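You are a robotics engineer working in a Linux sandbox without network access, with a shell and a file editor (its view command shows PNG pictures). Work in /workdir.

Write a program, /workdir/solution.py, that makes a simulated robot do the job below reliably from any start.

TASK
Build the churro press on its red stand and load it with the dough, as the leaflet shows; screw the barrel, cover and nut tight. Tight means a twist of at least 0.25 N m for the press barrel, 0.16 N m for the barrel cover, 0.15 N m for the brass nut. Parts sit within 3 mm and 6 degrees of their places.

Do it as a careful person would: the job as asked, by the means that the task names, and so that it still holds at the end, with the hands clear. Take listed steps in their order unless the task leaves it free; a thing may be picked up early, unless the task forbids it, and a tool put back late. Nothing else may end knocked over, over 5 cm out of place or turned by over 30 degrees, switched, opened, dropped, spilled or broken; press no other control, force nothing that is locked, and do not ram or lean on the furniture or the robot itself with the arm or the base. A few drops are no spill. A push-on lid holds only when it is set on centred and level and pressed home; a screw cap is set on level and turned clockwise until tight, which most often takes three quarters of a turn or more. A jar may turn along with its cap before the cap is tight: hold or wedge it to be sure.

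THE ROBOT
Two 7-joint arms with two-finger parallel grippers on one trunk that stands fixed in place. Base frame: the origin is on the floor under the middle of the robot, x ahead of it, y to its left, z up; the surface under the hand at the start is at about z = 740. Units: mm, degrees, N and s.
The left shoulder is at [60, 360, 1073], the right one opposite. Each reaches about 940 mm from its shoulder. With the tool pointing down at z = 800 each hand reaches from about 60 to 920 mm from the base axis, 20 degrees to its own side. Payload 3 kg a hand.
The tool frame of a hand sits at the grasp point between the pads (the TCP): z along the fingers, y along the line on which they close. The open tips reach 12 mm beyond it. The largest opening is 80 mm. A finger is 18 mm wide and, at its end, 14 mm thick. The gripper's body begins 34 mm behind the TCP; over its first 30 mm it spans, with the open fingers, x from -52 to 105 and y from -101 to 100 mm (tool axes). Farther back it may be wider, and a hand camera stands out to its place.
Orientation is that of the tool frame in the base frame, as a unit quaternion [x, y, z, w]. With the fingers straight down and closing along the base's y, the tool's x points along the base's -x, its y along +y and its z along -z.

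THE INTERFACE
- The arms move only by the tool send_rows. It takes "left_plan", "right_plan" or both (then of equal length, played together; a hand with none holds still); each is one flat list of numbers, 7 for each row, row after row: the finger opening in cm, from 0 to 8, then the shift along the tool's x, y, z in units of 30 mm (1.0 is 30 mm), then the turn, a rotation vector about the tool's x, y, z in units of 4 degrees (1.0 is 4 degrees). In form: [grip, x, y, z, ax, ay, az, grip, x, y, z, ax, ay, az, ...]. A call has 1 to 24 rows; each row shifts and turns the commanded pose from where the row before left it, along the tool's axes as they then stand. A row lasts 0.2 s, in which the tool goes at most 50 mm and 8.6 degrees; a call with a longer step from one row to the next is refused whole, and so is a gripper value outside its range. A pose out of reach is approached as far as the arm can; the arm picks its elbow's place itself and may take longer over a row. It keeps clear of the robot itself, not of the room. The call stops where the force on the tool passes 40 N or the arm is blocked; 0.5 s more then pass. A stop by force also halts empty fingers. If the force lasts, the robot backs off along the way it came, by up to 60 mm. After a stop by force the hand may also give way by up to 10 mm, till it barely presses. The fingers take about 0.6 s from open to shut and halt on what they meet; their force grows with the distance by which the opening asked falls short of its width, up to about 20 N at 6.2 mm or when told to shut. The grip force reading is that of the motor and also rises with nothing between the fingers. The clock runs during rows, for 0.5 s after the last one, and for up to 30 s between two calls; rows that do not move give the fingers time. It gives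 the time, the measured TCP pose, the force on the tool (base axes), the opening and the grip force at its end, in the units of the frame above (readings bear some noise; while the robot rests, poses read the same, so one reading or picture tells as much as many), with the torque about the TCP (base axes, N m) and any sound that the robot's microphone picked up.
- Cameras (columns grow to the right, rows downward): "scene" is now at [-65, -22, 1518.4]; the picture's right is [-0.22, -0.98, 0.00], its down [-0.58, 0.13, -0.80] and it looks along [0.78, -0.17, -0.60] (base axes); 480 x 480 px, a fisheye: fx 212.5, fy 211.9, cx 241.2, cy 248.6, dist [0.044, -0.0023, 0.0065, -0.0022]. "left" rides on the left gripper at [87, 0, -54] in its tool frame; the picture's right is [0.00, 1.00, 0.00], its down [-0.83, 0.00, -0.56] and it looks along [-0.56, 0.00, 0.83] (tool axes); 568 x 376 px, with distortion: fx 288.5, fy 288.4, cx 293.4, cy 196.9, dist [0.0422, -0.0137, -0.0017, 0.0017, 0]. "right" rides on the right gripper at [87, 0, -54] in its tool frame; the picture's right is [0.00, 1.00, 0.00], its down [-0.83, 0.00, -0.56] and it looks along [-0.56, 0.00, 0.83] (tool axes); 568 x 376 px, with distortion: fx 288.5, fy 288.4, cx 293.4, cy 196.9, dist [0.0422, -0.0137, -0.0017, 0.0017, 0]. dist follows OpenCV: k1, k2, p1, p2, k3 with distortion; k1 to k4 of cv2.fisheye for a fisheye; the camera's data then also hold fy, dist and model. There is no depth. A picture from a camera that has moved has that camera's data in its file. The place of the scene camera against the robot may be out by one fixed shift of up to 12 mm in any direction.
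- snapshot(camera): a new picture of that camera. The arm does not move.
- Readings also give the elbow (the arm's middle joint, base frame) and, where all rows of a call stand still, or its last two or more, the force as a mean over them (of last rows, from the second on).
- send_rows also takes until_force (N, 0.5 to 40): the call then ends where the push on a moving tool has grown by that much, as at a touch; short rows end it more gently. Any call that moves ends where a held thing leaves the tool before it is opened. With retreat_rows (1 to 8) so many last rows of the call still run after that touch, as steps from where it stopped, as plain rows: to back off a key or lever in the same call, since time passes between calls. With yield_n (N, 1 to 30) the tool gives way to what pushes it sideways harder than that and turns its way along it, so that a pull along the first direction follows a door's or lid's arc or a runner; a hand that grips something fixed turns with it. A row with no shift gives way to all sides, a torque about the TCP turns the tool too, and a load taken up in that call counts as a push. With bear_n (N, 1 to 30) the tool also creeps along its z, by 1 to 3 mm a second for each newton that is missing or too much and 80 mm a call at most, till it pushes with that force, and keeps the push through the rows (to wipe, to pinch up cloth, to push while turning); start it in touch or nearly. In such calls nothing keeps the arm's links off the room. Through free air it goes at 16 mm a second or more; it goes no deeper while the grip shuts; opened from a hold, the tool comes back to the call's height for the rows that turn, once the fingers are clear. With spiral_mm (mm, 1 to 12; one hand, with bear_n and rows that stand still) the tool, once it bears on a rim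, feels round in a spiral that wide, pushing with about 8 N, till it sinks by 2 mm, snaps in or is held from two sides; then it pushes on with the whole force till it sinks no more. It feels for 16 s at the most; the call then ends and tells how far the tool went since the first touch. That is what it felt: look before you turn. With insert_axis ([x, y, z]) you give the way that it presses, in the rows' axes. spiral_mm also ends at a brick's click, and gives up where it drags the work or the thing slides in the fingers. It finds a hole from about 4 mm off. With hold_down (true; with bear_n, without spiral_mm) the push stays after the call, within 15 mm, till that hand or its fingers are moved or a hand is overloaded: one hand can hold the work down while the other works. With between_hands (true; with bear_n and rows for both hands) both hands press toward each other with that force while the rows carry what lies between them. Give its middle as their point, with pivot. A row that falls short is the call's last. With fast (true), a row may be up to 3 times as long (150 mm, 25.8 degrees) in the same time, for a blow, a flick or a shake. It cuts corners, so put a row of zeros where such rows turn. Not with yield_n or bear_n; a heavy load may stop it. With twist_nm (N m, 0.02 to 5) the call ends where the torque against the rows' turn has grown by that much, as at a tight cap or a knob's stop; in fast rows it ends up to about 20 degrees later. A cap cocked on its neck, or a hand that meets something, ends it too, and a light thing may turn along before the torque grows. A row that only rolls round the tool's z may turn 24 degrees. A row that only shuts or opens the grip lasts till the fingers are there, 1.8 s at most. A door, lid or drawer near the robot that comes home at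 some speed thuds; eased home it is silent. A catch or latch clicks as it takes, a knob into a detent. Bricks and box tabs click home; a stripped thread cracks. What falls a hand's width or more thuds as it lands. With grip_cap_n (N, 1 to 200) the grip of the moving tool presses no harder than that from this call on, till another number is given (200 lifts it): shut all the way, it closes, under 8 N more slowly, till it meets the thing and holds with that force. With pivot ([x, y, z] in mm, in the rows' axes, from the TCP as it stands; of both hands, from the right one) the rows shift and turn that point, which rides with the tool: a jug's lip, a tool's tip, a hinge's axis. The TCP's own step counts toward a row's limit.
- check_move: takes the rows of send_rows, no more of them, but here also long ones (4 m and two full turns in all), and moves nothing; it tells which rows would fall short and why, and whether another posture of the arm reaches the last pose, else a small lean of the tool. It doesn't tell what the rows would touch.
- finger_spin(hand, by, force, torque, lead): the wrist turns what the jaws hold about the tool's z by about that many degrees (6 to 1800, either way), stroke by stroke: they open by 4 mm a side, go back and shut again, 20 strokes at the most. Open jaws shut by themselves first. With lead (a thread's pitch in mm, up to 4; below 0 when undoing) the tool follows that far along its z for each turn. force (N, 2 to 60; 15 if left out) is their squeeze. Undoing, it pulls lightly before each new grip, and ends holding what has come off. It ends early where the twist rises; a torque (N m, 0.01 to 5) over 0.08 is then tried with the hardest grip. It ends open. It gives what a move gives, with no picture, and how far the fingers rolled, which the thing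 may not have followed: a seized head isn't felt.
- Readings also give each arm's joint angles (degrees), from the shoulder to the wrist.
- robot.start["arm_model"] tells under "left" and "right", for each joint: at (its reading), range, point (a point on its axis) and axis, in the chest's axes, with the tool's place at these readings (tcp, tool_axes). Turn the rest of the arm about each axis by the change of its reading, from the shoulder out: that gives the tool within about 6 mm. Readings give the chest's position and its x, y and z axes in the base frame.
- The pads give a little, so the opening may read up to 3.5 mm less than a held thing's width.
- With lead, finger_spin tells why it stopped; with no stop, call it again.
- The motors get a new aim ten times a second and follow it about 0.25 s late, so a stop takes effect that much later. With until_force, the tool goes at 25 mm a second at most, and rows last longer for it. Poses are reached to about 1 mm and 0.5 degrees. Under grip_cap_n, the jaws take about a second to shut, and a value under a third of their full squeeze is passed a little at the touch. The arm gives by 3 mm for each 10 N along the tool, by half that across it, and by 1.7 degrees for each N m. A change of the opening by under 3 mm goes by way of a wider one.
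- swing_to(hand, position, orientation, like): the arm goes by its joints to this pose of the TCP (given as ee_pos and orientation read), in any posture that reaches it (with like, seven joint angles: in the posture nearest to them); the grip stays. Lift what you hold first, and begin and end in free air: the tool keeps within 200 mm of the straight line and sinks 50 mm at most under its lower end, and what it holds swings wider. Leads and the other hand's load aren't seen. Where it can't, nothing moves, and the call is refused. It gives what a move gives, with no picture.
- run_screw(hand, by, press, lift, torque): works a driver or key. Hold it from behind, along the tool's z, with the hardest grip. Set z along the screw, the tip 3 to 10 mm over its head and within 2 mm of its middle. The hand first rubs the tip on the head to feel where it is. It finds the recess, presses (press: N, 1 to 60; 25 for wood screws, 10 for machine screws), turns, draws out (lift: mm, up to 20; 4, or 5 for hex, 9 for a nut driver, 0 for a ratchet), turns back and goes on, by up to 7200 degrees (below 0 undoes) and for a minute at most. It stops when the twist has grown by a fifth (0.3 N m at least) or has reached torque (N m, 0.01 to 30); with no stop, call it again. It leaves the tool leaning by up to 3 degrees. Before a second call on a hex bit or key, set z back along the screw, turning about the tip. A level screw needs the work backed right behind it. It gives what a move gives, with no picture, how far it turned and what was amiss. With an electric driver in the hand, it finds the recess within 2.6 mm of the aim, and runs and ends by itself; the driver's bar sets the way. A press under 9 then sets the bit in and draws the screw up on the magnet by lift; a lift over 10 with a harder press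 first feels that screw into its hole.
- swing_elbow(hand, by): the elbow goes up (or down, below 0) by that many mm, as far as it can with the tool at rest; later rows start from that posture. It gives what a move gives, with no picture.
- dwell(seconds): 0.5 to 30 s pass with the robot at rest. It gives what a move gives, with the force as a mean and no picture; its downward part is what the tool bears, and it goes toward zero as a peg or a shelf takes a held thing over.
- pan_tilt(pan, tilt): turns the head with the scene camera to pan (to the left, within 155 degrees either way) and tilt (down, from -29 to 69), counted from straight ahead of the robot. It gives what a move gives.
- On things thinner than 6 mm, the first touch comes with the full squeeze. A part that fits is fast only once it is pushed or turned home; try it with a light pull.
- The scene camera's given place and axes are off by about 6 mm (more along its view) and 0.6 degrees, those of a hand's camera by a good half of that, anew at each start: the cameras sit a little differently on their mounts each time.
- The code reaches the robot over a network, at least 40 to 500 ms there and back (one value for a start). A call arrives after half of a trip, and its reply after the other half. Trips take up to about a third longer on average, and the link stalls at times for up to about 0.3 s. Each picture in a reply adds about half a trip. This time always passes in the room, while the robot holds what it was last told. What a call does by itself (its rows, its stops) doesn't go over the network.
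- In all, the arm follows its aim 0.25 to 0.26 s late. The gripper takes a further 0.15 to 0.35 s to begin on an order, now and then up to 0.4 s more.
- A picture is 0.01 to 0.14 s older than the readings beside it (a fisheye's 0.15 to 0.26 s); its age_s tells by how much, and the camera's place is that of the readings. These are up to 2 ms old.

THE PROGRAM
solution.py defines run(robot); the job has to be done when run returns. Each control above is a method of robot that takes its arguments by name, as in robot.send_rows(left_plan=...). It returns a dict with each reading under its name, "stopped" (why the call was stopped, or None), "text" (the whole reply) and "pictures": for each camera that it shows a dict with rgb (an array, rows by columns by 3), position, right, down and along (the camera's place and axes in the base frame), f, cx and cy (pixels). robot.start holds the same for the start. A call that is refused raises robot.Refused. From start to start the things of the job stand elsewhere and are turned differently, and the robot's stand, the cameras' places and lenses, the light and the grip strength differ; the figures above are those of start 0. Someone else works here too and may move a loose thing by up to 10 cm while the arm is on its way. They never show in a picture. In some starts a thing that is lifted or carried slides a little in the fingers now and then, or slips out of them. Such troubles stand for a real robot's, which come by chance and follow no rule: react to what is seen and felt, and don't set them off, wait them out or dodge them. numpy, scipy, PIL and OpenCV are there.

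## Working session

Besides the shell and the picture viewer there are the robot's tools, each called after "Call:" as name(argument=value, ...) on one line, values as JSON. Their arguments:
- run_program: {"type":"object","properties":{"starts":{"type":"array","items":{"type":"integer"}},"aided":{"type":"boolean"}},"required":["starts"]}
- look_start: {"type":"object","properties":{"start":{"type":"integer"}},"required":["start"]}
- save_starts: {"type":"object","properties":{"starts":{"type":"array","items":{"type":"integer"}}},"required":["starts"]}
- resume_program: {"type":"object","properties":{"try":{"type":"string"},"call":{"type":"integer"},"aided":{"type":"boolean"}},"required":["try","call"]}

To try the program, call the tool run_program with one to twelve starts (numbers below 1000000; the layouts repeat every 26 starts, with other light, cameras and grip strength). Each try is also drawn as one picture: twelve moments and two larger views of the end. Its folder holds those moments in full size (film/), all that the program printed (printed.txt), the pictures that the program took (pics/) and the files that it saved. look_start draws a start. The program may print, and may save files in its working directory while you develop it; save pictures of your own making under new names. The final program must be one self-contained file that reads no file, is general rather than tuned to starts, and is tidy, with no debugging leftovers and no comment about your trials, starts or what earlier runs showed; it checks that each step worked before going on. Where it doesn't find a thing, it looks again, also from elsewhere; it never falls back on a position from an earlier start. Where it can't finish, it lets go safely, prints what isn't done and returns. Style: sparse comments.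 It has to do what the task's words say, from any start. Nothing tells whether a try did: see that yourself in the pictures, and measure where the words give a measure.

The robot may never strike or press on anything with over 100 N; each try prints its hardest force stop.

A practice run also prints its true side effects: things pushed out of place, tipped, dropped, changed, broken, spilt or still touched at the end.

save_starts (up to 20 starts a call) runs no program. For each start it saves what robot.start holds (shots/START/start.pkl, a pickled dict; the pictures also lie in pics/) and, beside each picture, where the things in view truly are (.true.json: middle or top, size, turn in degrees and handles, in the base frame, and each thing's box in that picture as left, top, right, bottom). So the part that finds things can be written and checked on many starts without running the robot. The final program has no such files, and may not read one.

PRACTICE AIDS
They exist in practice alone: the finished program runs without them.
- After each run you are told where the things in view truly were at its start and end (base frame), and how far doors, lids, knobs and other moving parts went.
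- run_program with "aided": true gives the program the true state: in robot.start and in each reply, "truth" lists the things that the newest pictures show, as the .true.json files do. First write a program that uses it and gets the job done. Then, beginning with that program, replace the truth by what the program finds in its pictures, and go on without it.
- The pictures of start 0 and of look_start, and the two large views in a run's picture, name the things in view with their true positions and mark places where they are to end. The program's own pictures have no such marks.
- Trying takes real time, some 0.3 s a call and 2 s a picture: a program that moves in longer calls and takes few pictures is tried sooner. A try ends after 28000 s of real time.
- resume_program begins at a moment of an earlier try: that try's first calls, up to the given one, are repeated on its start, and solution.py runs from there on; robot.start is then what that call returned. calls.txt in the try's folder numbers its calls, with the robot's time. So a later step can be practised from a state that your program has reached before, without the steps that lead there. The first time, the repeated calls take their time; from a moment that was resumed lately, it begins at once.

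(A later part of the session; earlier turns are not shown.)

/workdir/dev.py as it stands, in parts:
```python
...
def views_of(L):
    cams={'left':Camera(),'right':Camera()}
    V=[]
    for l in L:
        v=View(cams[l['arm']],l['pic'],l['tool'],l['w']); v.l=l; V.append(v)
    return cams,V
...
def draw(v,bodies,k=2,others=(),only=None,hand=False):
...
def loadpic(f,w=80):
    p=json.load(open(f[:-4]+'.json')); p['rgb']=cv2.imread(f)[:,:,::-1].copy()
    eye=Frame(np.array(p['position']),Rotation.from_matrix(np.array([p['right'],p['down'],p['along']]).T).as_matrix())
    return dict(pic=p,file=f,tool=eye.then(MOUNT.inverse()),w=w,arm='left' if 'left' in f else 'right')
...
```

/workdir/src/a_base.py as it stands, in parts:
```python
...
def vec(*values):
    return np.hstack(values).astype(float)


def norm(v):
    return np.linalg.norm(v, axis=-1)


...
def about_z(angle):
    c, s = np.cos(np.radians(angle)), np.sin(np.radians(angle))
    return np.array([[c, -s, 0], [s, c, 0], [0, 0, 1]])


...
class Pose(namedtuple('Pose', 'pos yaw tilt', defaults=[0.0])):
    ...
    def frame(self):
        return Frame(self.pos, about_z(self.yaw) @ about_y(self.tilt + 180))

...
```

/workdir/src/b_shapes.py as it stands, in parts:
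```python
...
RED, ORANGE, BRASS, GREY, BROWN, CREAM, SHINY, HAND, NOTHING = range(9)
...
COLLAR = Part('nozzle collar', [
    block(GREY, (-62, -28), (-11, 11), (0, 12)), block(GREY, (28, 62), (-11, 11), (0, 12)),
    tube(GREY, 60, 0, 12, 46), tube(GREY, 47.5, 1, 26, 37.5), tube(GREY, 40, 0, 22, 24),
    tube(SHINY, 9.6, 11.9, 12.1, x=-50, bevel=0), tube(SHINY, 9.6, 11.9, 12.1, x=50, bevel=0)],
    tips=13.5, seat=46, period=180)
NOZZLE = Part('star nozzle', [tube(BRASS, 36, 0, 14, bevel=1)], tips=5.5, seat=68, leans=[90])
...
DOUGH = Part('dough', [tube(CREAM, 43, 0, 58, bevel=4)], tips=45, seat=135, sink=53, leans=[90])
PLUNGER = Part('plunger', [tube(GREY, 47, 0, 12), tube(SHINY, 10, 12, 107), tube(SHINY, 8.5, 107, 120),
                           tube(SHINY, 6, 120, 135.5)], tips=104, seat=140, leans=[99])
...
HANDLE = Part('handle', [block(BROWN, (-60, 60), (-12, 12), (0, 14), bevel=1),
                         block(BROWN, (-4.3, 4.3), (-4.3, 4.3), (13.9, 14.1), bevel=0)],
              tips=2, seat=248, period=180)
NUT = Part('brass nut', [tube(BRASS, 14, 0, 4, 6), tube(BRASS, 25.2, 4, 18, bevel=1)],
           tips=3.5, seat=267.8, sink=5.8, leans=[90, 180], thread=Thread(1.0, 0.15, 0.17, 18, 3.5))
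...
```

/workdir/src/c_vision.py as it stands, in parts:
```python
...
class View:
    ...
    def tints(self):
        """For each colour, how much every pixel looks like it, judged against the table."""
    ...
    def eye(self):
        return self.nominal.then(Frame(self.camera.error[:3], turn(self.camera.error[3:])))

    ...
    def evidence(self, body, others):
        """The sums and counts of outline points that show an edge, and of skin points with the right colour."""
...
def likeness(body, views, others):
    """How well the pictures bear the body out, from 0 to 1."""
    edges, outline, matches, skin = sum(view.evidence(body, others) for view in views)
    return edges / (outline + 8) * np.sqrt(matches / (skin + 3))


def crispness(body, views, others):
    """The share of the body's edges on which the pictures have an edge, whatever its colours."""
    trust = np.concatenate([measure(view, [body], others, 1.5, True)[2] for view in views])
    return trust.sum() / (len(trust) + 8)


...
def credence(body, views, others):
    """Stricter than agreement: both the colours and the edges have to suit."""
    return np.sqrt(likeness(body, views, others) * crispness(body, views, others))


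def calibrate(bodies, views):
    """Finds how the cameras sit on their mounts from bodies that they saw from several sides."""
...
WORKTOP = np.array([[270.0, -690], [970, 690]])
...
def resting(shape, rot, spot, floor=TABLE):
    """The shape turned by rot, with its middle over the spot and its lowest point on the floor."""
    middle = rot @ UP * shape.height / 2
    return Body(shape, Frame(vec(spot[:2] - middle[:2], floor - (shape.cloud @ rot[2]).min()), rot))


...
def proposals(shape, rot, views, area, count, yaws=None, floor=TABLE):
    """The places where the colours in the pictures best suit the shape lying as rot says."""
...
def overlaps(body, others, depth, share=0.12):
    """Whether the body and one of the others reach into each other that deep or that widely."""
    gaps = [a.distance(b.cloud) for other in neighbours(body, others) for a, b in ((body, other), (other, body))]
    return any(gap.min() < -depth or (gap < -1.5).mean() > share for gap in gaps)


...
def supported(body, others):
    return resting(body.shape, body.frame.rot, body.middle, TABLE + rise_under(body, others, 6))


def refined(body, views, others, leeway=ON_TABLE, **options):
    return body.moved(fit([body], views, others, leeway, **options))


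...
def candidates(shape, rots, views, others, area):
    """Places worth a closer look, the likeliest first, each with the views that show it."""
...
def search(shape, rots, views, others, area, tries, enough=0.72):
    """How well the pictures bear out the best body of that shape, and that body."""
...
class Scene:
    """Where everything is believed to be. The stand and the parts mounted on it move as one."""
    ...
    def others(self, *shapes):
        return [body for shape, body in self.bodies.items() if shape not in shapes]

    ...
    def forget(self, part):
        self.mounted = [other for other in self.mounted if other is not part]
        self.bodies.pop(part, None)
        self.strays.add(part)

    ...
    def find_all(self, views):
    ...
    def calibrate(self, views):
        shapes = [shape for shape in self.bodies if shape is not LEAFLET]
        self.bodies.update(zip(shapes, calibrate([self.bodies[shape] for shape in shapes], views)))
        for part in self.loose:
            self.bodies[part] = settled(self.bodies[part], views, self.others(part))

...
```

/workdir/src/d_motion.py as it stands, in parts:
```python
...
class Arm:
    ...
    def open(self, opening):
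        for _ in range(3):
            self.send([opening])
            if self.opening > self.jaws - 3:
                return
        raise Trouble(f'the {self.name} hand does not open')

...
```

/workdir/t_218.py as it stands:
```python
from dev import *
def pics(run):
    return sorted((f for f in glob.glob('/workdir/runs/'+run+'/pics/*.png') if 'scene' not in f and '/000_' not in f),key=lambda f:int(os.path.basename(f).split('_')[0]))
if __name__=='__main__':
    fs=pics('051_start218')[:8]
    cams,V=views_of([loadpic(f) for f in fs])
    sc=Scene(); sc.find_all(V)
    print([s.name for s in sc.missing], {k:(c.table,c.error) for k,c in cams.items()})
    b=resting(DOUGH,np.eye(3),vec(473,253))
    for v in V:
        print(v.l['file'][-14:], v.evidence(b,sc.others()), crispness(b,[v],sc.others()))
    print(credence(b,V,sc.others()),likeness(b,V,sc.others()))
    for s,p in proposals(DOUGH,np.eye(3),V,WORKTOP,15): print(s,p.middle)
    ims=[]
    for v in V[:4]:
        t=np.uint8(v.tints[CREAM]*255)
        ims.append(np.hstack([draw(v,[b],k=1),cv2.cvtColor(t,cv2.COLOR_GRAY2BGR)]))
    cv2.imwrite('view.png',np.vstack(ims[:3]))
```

View /workdir/view.png

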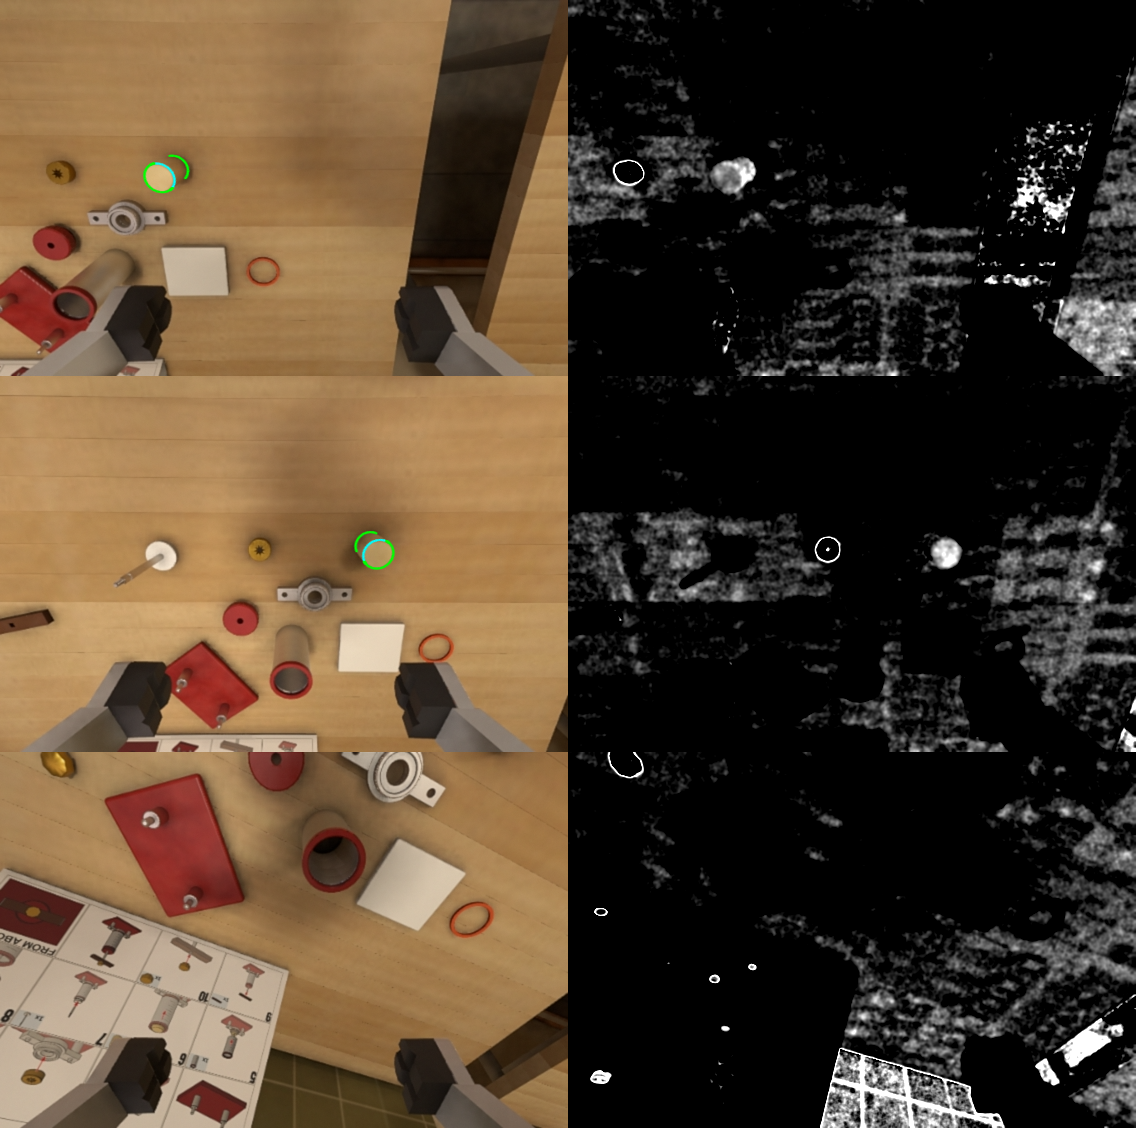

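```bash
cd /workdir && export OMP_NUM_THREADS=1 OPENBLAS_NUM_THREADS=1 && cat > t_215.py <<'EOF'
from t_218 import *
fs=pics('051_start215')
print([os.path.basename(f)[:-4] for f in fs[:60]])
cams,V=views_of([loadpic(f) for f in fs[:60]])
sc=Scene(); sc.find_all(V[:8]); sc.calibrate(V[:8]); sc.calibrate(V[:14])
print([s.name for s in sc.missing], {k:(c.table,c.error) for k,c in cams.items()})
for s,b in sc.bodies.items(): print(s.name,b.middle,b.frame.yaw,credence(b,V[:8],sc.others(s)))
sc.forget(COLLAR)
b=resting(COLLAR,about_z(-132),vec(709,-30))
for v in V[14:]:
    print(v.l['file'][-14:], v.evidence(b,sc.others()), crispness(b,[v],sc.others()))
pickle.dump(0,open('/tmp/x','wb'))
k=int(sys.argv[1]); W=V[k:k+8]
print(credence(b,W,sc.others()),likeness(b,W,sc.others()))
for s,p in proposals(COLLAR,np.eye(3),W,WORKTOP,15): print(s,p.middle,p.frame.yaw)
print(search(COLLAR,[np.eye(3)],W,sc.others(),WORKTOP,6))
ims=[]
for v in W:
    if v.evidence(b,sc.others())[1]<20: continue
    t=np.uint8(v.tints[GREY]*255)
    ims.append(np.hstack([draw(v,[b],k=1),cv2.cvtColor(t,cv2.COLOR_GRAY2BGR)]))
cv2.imwrite('view.png',np.vstack(ims[:3]))
EOF
python t_215.py 20; sed -n 55,90p runs/051_start215/calls.txt | cut -c1-150
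```

```text
['006_left', '010_left', '013_left', '017_left', '023_right', '027_right', '030_right', '034_right', '038_right', '042_right', '046_right', '053_left', '057_left', '060_left', '068_right', '080_right', '084_right', '088_right', '094_left', '097_left', '101_left', '104_left', '110_right', '113_right', '117_right', '120_right', '126_left', '130_left', '132_left', '135_left', '141_right', '144_right', '148_right', '151_right', '156_left', '160_left', '164_left', '167_left', '173_right', '177_right', '180_right', '184_right', '192_left', '195_left', '198_left', '201_left', '207_right', '210_right', '213_right', '216_right', '220_right', '223_right', '226_right', '232_left', '235_left', '238_left', '241_left', '247_right', '250_right', '253_right']
[] {'left': (array([0.24, 0.32, 4.88], dtype=float32), array([  1.65,   0.72, -13.45,  -0.03,   0.02,   0.12])), 'right': (array([0.29, 0.36, 4.66], dtype=float32), array([ 0.86,  1.58, -1.68, -0.01,  0.12,  0.05]))}
leaflet [ 948.06 -209.38  873.65] -2.0 0.5736071590875627
stand [588.89  20.43 771.49] 53.08313027292333 0.8404013162477252
dough board [710.37 218.84 746.  ] 90.03603137409678 0.8705815796831564
press barrel [537.69 368.23 797.  ] 0.023466637915264217 0.8706103234226187
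nozzle collar [768.39   0.78 753.  ] 68.1552952738967 0.6786547983337037
barrel cover [ 596.17 -309.98  752.  ] 0.23672169930055756 0.8563039443689188
handle [ 473.89 -386.05  747.05] 125.30102192771234 0.9007445985859034
plunger [ 768.84 -205.63  807.75] 0.7076686209290376 0.6916035867111234
sealing ring [437.47 197.34 743.  ] -2.343546480838728 0.9493502410210571
dough [514.   275.24 769.  ] 0.6204788423465316 0.7484052910038721
star nozzle [757.8  318.61 747.  ] -0.10057952476017935 0.8788072280063406
brass nut [ 563.48 -195.27  749.  ] -0.17988487840049924 0.9169041100422356
/068_right.png [ 1.51 74.    4.61 67.  ] 0.054460287
/080_right.png [0. 0. 0. 0.] 0.0
/084_right.png [  8.94 121.    59.87 139.  ] 0.1366652
/088_right.png [ 13.18 117.    50.6  138.  ] 0.16341601
s/094_left.png [ 22.37 130.    47.02 147.  ] 0.41233668
s/097_left.png [ 19.49  85.    54.77 122.  ] 0.37940848
s/101_left.png [ 17.79 134.    85.63 145.  ] 0.3511406
s/104_left.png [ 31.34 124.    59.06 144.  ] 0.3700253
/110_right.png [ 48.15 130.    84.83 135.  ] 0.41670743
/113_right.png [ 28.42 131.    81.17 145.  ] 0.47830978
/117_right.png [ 50.58 134.   110.06 149.  ] 0.20321476
/120_right.png [ 32.72 121.    73.82 141.  ] 0.4288171
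s/126_left.png [0. 0. 0. 0.] 0.0
s/130_left.png [ 19.28 134.    81.29 145.  ] 0.29072684
s/132_left.png [ 24.13 130.    84.03 145.  ] 0.41207355
s/135_left.png [0. 0. 0. 0.] 0.0
/141_right.png [ 0. 13.  0.  7.] 0.421241
/144_right.png [ 36.76 139.    90.91 146.  ] 0.38471377
/148_right.png [ 50.38 134.    98.38 147.  ] 0.39908886
/151_right.png [0. 0. 0. 0.] 0.0
s/156_left.png [0. 0. 0. 0.] 0.0
s/160_left.png [ 10.79 131.    70.88 143.  ] 0.215594
s/164_left.png [ 99.87 132.   125.75 135.  ] 0.37763315
s/167_left.png [0. 6. 0. 3.] 0.17377979
/173_right.png [0. 0. 0. 0.] 0.0
/177_right.png [ 19.47 130.    73.14 145.  ] 0.1995541
/180_right.png [118.24 123.   111.34 122.  ] 0.49132892
/184_right.png [ 0. 23.  0. 19.] 0.5005028
s/192_left.png [ 21.91 127.    49.43 150.  ] 0.38506404
s/195_left.png [ 19.58  85.    49.66 114.  ] 0.43816403
s/198_left.png [ 20.94 134.    86.78 145.  ] 0.38186175
s/201_left.png [ 28.97 124.    57.55 143.  ] 0.36897907
/207_right.png [ 47.22 130.    86.05 138.  ] 0.42941365
/210_right.png [ 31.29 131.    84.98 149.  ] 0.4726991
/213_right.png [ 49.45 134.   107.49 145.  ] 0.21424456
/216_right.png [ 32.79 121.    74.75 143.  ] 0.42168918
/220_right.png [0. 0. 0. 0.] 0.0
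/223_right.png [  7.68 117.    60.66 139.  ] 0.12167879
/226_right.png [ 11.59 116.    47.9  132.  ] 0.15842621
s/232_left.png [ 24.07 130.    49.63 150.  ] 0.38758737
s/235_left.png [ 21.43  85.    54.6  121.  ] 0.44540054
s/238_left.png [ 18.61 134.    89.27 146.  ] 0.35915497
s/241_left.png [ 29.65 124.    58.44 145.  ] 0.36498052
/247_right.png [ 46.51 130.    83.89 134.  ] 0.3979005
/250_right.png [ 28.02 131.    80.03 144.  ] 0.4682887
/253_right.png [ 49.96 134.   109.53 149.  ] 0.2415453
0.2641339139755561 0.18846076739149029
0.57372653 [717. -30. 753.] 48.00000000000001
0.5146388 [732. 216. 753.] 72.0
0.5100515 [687. 216. 753.] 108.0
0.50792253 [705. 246. 753.] 24.000000000000004
0.50216377 [705. 192. 753.] 156.0
0.48889163 [927. -27. 753.] 156.0
0.47822663 [ 900. -105.  753.] 72.0
0.46736324 [ 939. -225.  753.] 119.99999999999999
0.4660425 [ 939. -255.  753.] 59.99999999999999
0.4593944 [ 939. -114.  753.] 119.99999999999999
0.45935372 [897. -57. 753.] 72.0
0.4436945 [942. -54. 753.] 108.0
0.43997237 [ 942. -174.  753.] 72.0
0.42383808 [ 921. -210.  753.] 36.0
0.42333958 [ 900. -210.  753.] 59.99999999999999
(np.float64(0.426727827299979), Body(shape=<dev.Part object at 0x7f23134aecf0>, frame=Frame(pos=array([715.55, -32.1 , 740.  ]), rot=array([[ 0.66, -0.75,  0.  ],
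       [ 0.75,  0.66,  0.  ],
       [-0.  ,  0.  ,  1.  ]]))))
55 116.8 s send_rows
56 118.5 s send_rows
57 120.2 s send_rows
58 123.1 s send_rows
59 124.5 s send_rows
60 125.5 s send_rows
61 130.7 s send_rows
62 132.1 s swing_to
63 132.2 s snapshot
64 136.3 s send_rows
65 137.6 s swing_to
66 137.8 s snapshot
67 141.8 s send_rows
68 143.2 s swing_to
69 143.4 s snapshot
70 151.5 s send_rows
71 152.9 s swing_to
72 154.4 s send_rows
73 155.4 s swing_to
74 155.6 s snapshot
75 158.2 s send_rows
76 159.6 s swing_to
77 159.8 s snapshot
78 162.2 s send_rows
79 163.2 s swing_to
80 163.4 s snapshot
81 166.6 s send_rows
82 167.5 s swing_to
83 167.7 s snapshot
84 170.1 s send_rows
85 171.0 s swing_to
86 172.6 s send_rows
87 173.6 s swing_to
88 173.8 s snapshot
89 176.4 s send_rows
90 177.8 s swing_to
```

View /workdir/view.png

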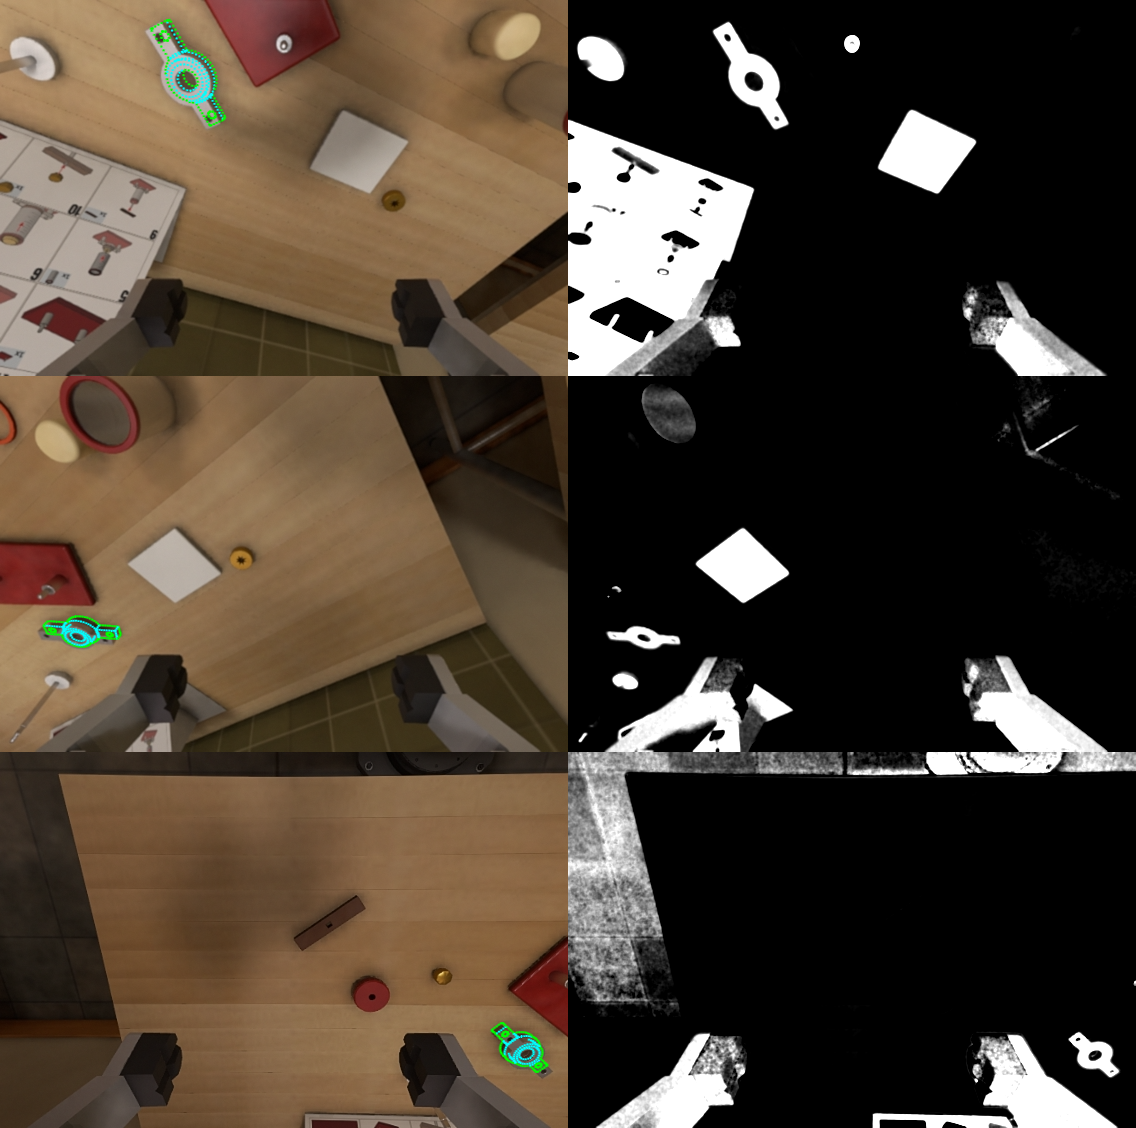

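```bash
cd /workdir && python - <<'EOF'
import cv2,numpy as np
d='runs/051_start215/pics/'
ims=[cv2.resize(cv2.imread(d+f+'.png'),None,fx=1.1,fy=1.1,interpolation=cv2.INTER_CUBIC) for f in ['068_right','080_right','084_right','088_right','101_left','117_right']]
cv2.imwrite('view.png',np.vstack([np.hstack(ims[i:i+2]) for i in (0,2,4)]))
EOF
sed -n 40,58p runs/051_start215/calls.txt
```

```text
40 82.9 s send_rows
41 84.0 s swing_to
42 84.2 s snapshot
43 87.8 s send_rows
44 89.1 s swing_to
45 89.3 s snapshot
46 92.9 s send_rows
47 94.2 s swing_to
48 94.4 s snapshot
49 105.9 s send_rows
50 107.3 s swing_to
51 111.7 s send_rows
52 113.0 s swing_to
53 113.2 s snapshot
54 114.5 s send_rows
55 116.8 s send_rows
56 118.5 s send_rows
57 120.2 s send_rows
58 123.1 s send_rows
```

View /workdir/view.png

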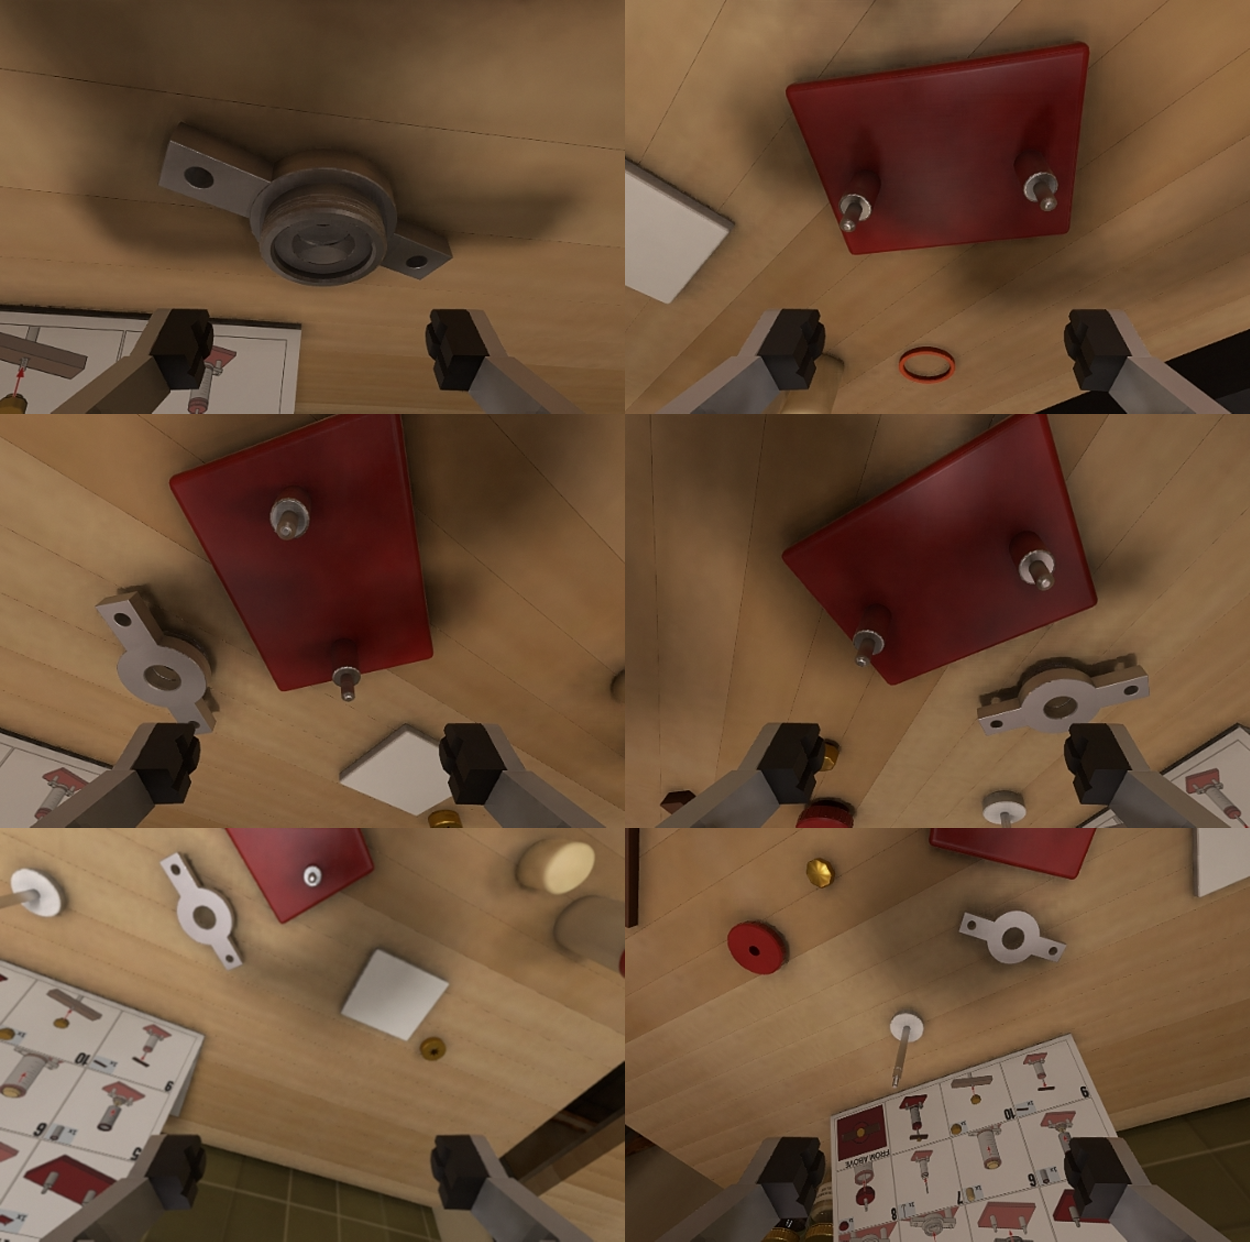

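```bash
cd /workdir && cat runs/0[2-5]*/printed.txt | grep -o 'the [a-z ]* slipped out' | sort | uniq -c; ls -d runs/0[3-5]* | wc -l; grep -l 'closed on 1[0-9] mm instead of on the handle' runs/*/printed.txt; cat runs/0[3-5]*/printed.txt | grep 'not found' | sort | uniq -c; cat t_find4.py | head -40; ls runs | cut -c1-3 | uniq -c | tail -25
```

```text
     13 the barrel cover slipped out
     23 the brass nut slipped out
     11 the dough slipped out
     12 the handle slipped out
     18 the nozzle collar slipped out
     10 the plunger slipped out
      4 the press barrel slipped out
     12 the sealing ring slipped out
     14 the star nozzle slipped out
91
      5 brass nut: not found: brass nut
      2 finding the parts: not found: dough
      9 nozzle collar: not found: nozzle collar
      5 plunger: not found: plunger
import pickle,sys,numpy as np
np.set_printoptions(precision=1,suppress=True,linewidth=200)
for a in sys.argv[1:]:
    run,k=a.split(':')
    for n,kk,cs in pickle.load(open(f'/tmp/c_{run}.pkl','rb')):
        if kk==k:
            print(a)
            for c in cs: print('  r%d #%d s%.2f L%.2f C%.2f n%d'%(c['rot'],c['rank'],c['score'],c['L'],c['C'],c['n']),c['d'],c['body'][0],c['ev'],c['tilt'])
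      1 027
      6 028
      4 029
      4 030
     12 031
      1 032
      1 033
      1 034
      1 035
      1 036
      1 037
      1 038
      1 039
      1 040
      1 041
      1 042
      1 043
      1 044
     12 045
     12 046
      2 047
     12 048
      8 049
      4 050
     12 051
```

```bash
cd /workdir && export OMP_NUM_THREADS=1 OPENBLAS_NUM_THREADS=1 && cat > t_margin.py <<'EOF'
from t_218 import *
from multiprocessing import Pool
def one(run):
    fs=pics(run)[:8]
    if len(fs)<8: return
    cams,V=views_of([loadpic(f) for f in fs])
    sc=Scene(); sc.find_all(V)
    out=run+' '
    for sh in (COLLAR,PLUNGER,DOUGH,NUT,NOZZLE,HANDLE):
        others=sc.others(sh)
        res=[]
        for start,seen in candidates(sh,[np.eye(3)],V,others,WORKTOP)[:5]:
            b=supported(refined(start,seen,others,rough=(12,8,5),fine=(3,2)),others)
            res.append((credence(b,seen,others)*(not overlaps(b,others,8)),b))
        res.sort(key=lambda r:-r[0])
        if not res: out+=' %s none'%sh.name[-6:]; continue
        f=[r for r in res if norm(r[1].middle-res[0][1].middle)>50]
        out+=' %s %.2f/%.2f'%(sh.name[-6:],res[0][0],f[0][0] if f else 0)
    return out
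if __name__=='__main__':
    runs=[os.path.basename(d) for d in sorted(glob.glob('runs/04[568]_*')+glob.glob('runs/051_*'))]
    with Pool(2) as p:
        for o in p.imap(one,runs): print(o,flush=True)
EOF
time python t_margin.py
```

```text
045_start14  collar 0.76/0.16 lunger 0.69/0.16 dough 0.84/0.29 ss nut 0.90/0.08 nozzle 0.90/0.00 handle 0.91/0.24
045_start25  collar 0.72/0.17 lunger 0.76/0.18 dough 0.78/0.20 ss nut 0.86/0.00 nozzle 0.92/0.00 handle 0.93/0.39
045_start5  collar 0.68/0.16 lunger 0.71/0.15 dough 0.71/0.28 ss nut 0.87/0.00 nozzle 0.88/0.00 handle 0.92/0.41
045_start54  collar 0.71/0.16 lunger 0.72/0.20 dough 0.78/0.27 ss nut 0.92/0.01 nozzle 0.89/0.00 handle 0.90/0.43
045_start56  collar 0.65/0.17 lunger 0.66/0.21 dough 0.72/0.15 ss nut 0.91/0.00 nozzle 0.91/0.00 handle 0.92/0.08
045_start60  collar 0.72/0.15 lunger 0.72/0.17 dough 0.82/0.21 ss nut 0.89/0.00 nozzle 0.89/0.00 handle 0.92/0.32
045_start62  collar 0.78/0.16 lunger 0.69/0.14 dough 0.64/0.25 ss nut 0.88/0.00 nozzle 0.88/0.00 handle 0.91/0.40
045_start64  collar 0.61/0.22 lunger 0.71/0.24 dough 0.56/0.14 ss nut 0.93/0.00 nozzle 0.90/0.00 handle 0.91/0.37
045_start66  collar 0.75/0.15 lunger 0.68/0.17 dough 0.85/0.22 ss nut 0.88/0.03 nozzle 0.89/0.04 handle 0.89/0.30
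045_start68  collar 0.82/0.17 lunger 0.70/0.16 dough 0.38/0.26 ss nut 0.89/0.09 nozzle 0.85/0.07 handle 0.91/0.26
045_start70  collar 0.79/0.16 lunger 0.70/0.15 dough 0.26/0.25 ss nut 0.84/0.10 nozzle 0.88/0.10 handle 0.92/0.39
045_start8  collar 0.73/0.15 lunger 0.70/0.19 dough 0.82/0.21 ss nut 0.90/0.00 nozzle 0.89/0.00 handle 0.91/0.34
046_start78  collar 0.76/0.19 lunger 0.69/0.16 dough 0.70/0.32 ss nut 0.90/0.00 nozzle 0.89/0.00 handle 0.91/0.29
046_start79  collar 0.75/0.17 lunger 0.69/0.17 dough 0.80/0.27 ss nut 0.86/0.03 nozzle 0.87/0.02 handle 0.89/0.36
046_start81  collar 0.69/0.19 lunger 0.70/0.17 dough 0.79/0.19 ss nut 0.89/0.00 nozzle 0.91/0.00 handle 0.90/0.30
046_start84  collar 0.72/0.17 lunger 0.73/0.14 dough 0.80/0.17 ss nut 0.88/0.00 nozzle 0.86/0.00 handle 0.91/0.23
046_start85  collar 0.68/0.20 lunger 0.70/0.17 dough 0.66/0.18 ss nut 0.93/0.00 nozzle 0.92/0.00 handle 0.89/0.27
046_start87  collar 0.77/0.17 lunger 0.70/0.15 dough 0.80/0.18 ss nut 0.88/0.00 nozzle 0.84/0.00 handle 0.90/0.29
046_start89  collar 0.75/0.18 lunger 0.68/0.19 dough 0.43/0.21 ss nut 0.90/0.00 nozzle 0.91/0.00 handle 0.93/0.05
046_start91  collar 0.72/0.18 lunger 0.70/0.16 dough 0.77/0.24 ss nut 0.81/0.00 nozzle 0.89/0.00 handle 0.91/0.44
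046_start93  collar 0.70/0.20 lunger 0.71/0.14 dough 0.65/0.30 ss nut 0.90/0.00 nozzle 0.89/0.00 handle 0.92/0.47
046_start95  collar 0.76/0.14 lunger 0.65/0.12 dough 0.81/0.30 ss nut 0.89/0.02 nozzle 0.90/0.00 handle 0.90/0.47
046_start97  collar 0.73/0.20 lunger 0.70/0.19 dough 0.79/0.17 ss nut 0.90/0.04 nozzle 0.90/0.00 handle 0.89/0.49
046_start98  collar 0.70/0.17 lunger 0.71/0.14 dough 0.83/0.19 ss nut 0.88/0.00 nozzle 0.85/0.00 handle 0.90/0.39
048_start100  collar 0.73/0.13 lunger 0.67/0.20 dough 0.39/0.17 ss nut 0.88/0.00 nozzle 0.85/0.00 handle 0.93/0.36
048_start101  collar 0.76/0.16 lunger 0.73/0.13 dough 0.79/0.26 ss nut 0.88/0.14 nozzle 0.89/0.10 handle 0.92/0.28
048_start102  collar 0.70/0.21 lunger 0.70/0.19 dough 0.84/0.19 ss nut 0.84/0.00 nozzle 0.91/0.00 handle 0.89/0.34
048_start103  collar 0.71/0.17 lunger 0.74/0.17 dough 0.77/0.22 ss nut 0.85/0.00 nozzle 0.90/0.00 handle 0.93/0.39
048_start104  collar 0.76/0.17 lunger 0.68/0.16 dough 0.71/0.33 ss nut 0.90/0.00 nozzle 0.90/0.00 handle 0.90/0.10
048_start105  collar 0.74/0.16 lunger 0.71/0.12 dough 0.81/0.25 ss nut 0.85/0.00 nozzle 0.89/0.00 handle 0.90/0.37
048_start106  collar 0.67/0.17 lunger 0.71/0.18 dough 0.68/0.25 ss nut 0.90/0.00 nozzle 0.88/0.00 handle 0.88/0.53
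048_start107  collar 0.67/0.19 lunger 0.69/0.20 dough 0.73/0.17 ss nut 0.88/0.00 nozzle 0.89/0.00 handle 0.91/0.38
048_start108  collar 0.62/0.17 lunger 0.68/0.21 dough 0.68/0.19 ss nut 0.86/0.00 nozzle 0.89/0.00 handle 0.88/0.24
048_start79  collar 0.75/0.17 lunger 0.69/0.16 dough 0.80/0.29 ss nut 0.88/0.00 nozzle 0.87/0.00 handle 0.90/0.36
048_start89  collar 0.75/0.18 lunger 0.68/0.20 dough 0.44/0.19 ss nut 0.91/0.00 nozzle 0.91/0.00 handle 0.94/0.21
048_start97  collar 0.73/0.22 lunger 0.69/0.21 dough 0.79/0.18 ss nut 0.89/0.00 nozzle 0.90/0.00 handle 0.89/0.47
051_start208  collar 0.69/0.14 lunger 0.68/0.11 dough 0.70/0.24 ss nut 0.83/0.00 nozzle 0.87/0.00 handle 0.89/0.15
051_start209  collar 0.72/0.13 lunger 0.68/0.18 dough 0.79/0.20 ss nut 0.84/0.00 nozzle 0.87/0.00 handle 0.89/0.38
051_start210  collar 0.67/0.16 lunger 0.70/0.19 dough 0.62/0.27 ss nut 0.85/0.00 nozzle 0.88/0.00 handle 0.87/0.46
051_start211  collar 0.71/0.17 lunger 0.72/0.14 dough 0.77/0.17 ss nut 0.91/0.00 nozzle 0.92/0.00 handle 0.92/0.28
051_start212  collar 0.65/0.17 lunger 0.67/0.18 dough 0.73/0.17 ss nut 0.90/0.00 nozzle 0.90/0.00 handle 0.91/0.27
051_start213  collar 0.68/0.15 lunger 0.73/0.17 dough 0.72/0.23 ss nut 0.84/0.08 nozzle 0.86/0.07 handle 0.90/0.23
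051_start214  collar 0.76/0.15 lunger 0.73/0.19 dough 0.75/0.18 ss nut 0.89/0.00 nozzle 0.87/0.00 handle 0.94/0.24
051_start215  collar 0.68/0.19 lunger 0.69/0.20 dough 0.74/0.18 ss nut 0.93/0.00 nozzle 0.88/0.00 handle 0.90/0.14
051_start216  collar 0.76/0.16 lunger 0.68/0.17 dough 0.81/0.17 ss nut 0.86/0.00 nozzle 0.87/0.00 handle 0.90/0.31
051_start217  collar 0.81/0.22 lunger 0.71/0.19 dough 0.70/0.15 ss nut 0.89/0.00 nozzle 0.89/0.00 handle 0.93/0.42
051_start218  collar 0.76/0.16 lunger 0.71/0.15 dough 0.51/0.22 ss nut 0.90/0.00 nozzle 0.88/0.00 handle 0.91/0.37
051_start219  collar 0.75/0.18 lunger 0.68/0.18 dough 0.43/0.18 ss nut 0.87/0.00 nozzle 0.89/0.00 handle 0.93/0.11
real	7m10.805s
user	13m59.882s
sys	0m7.705s
```

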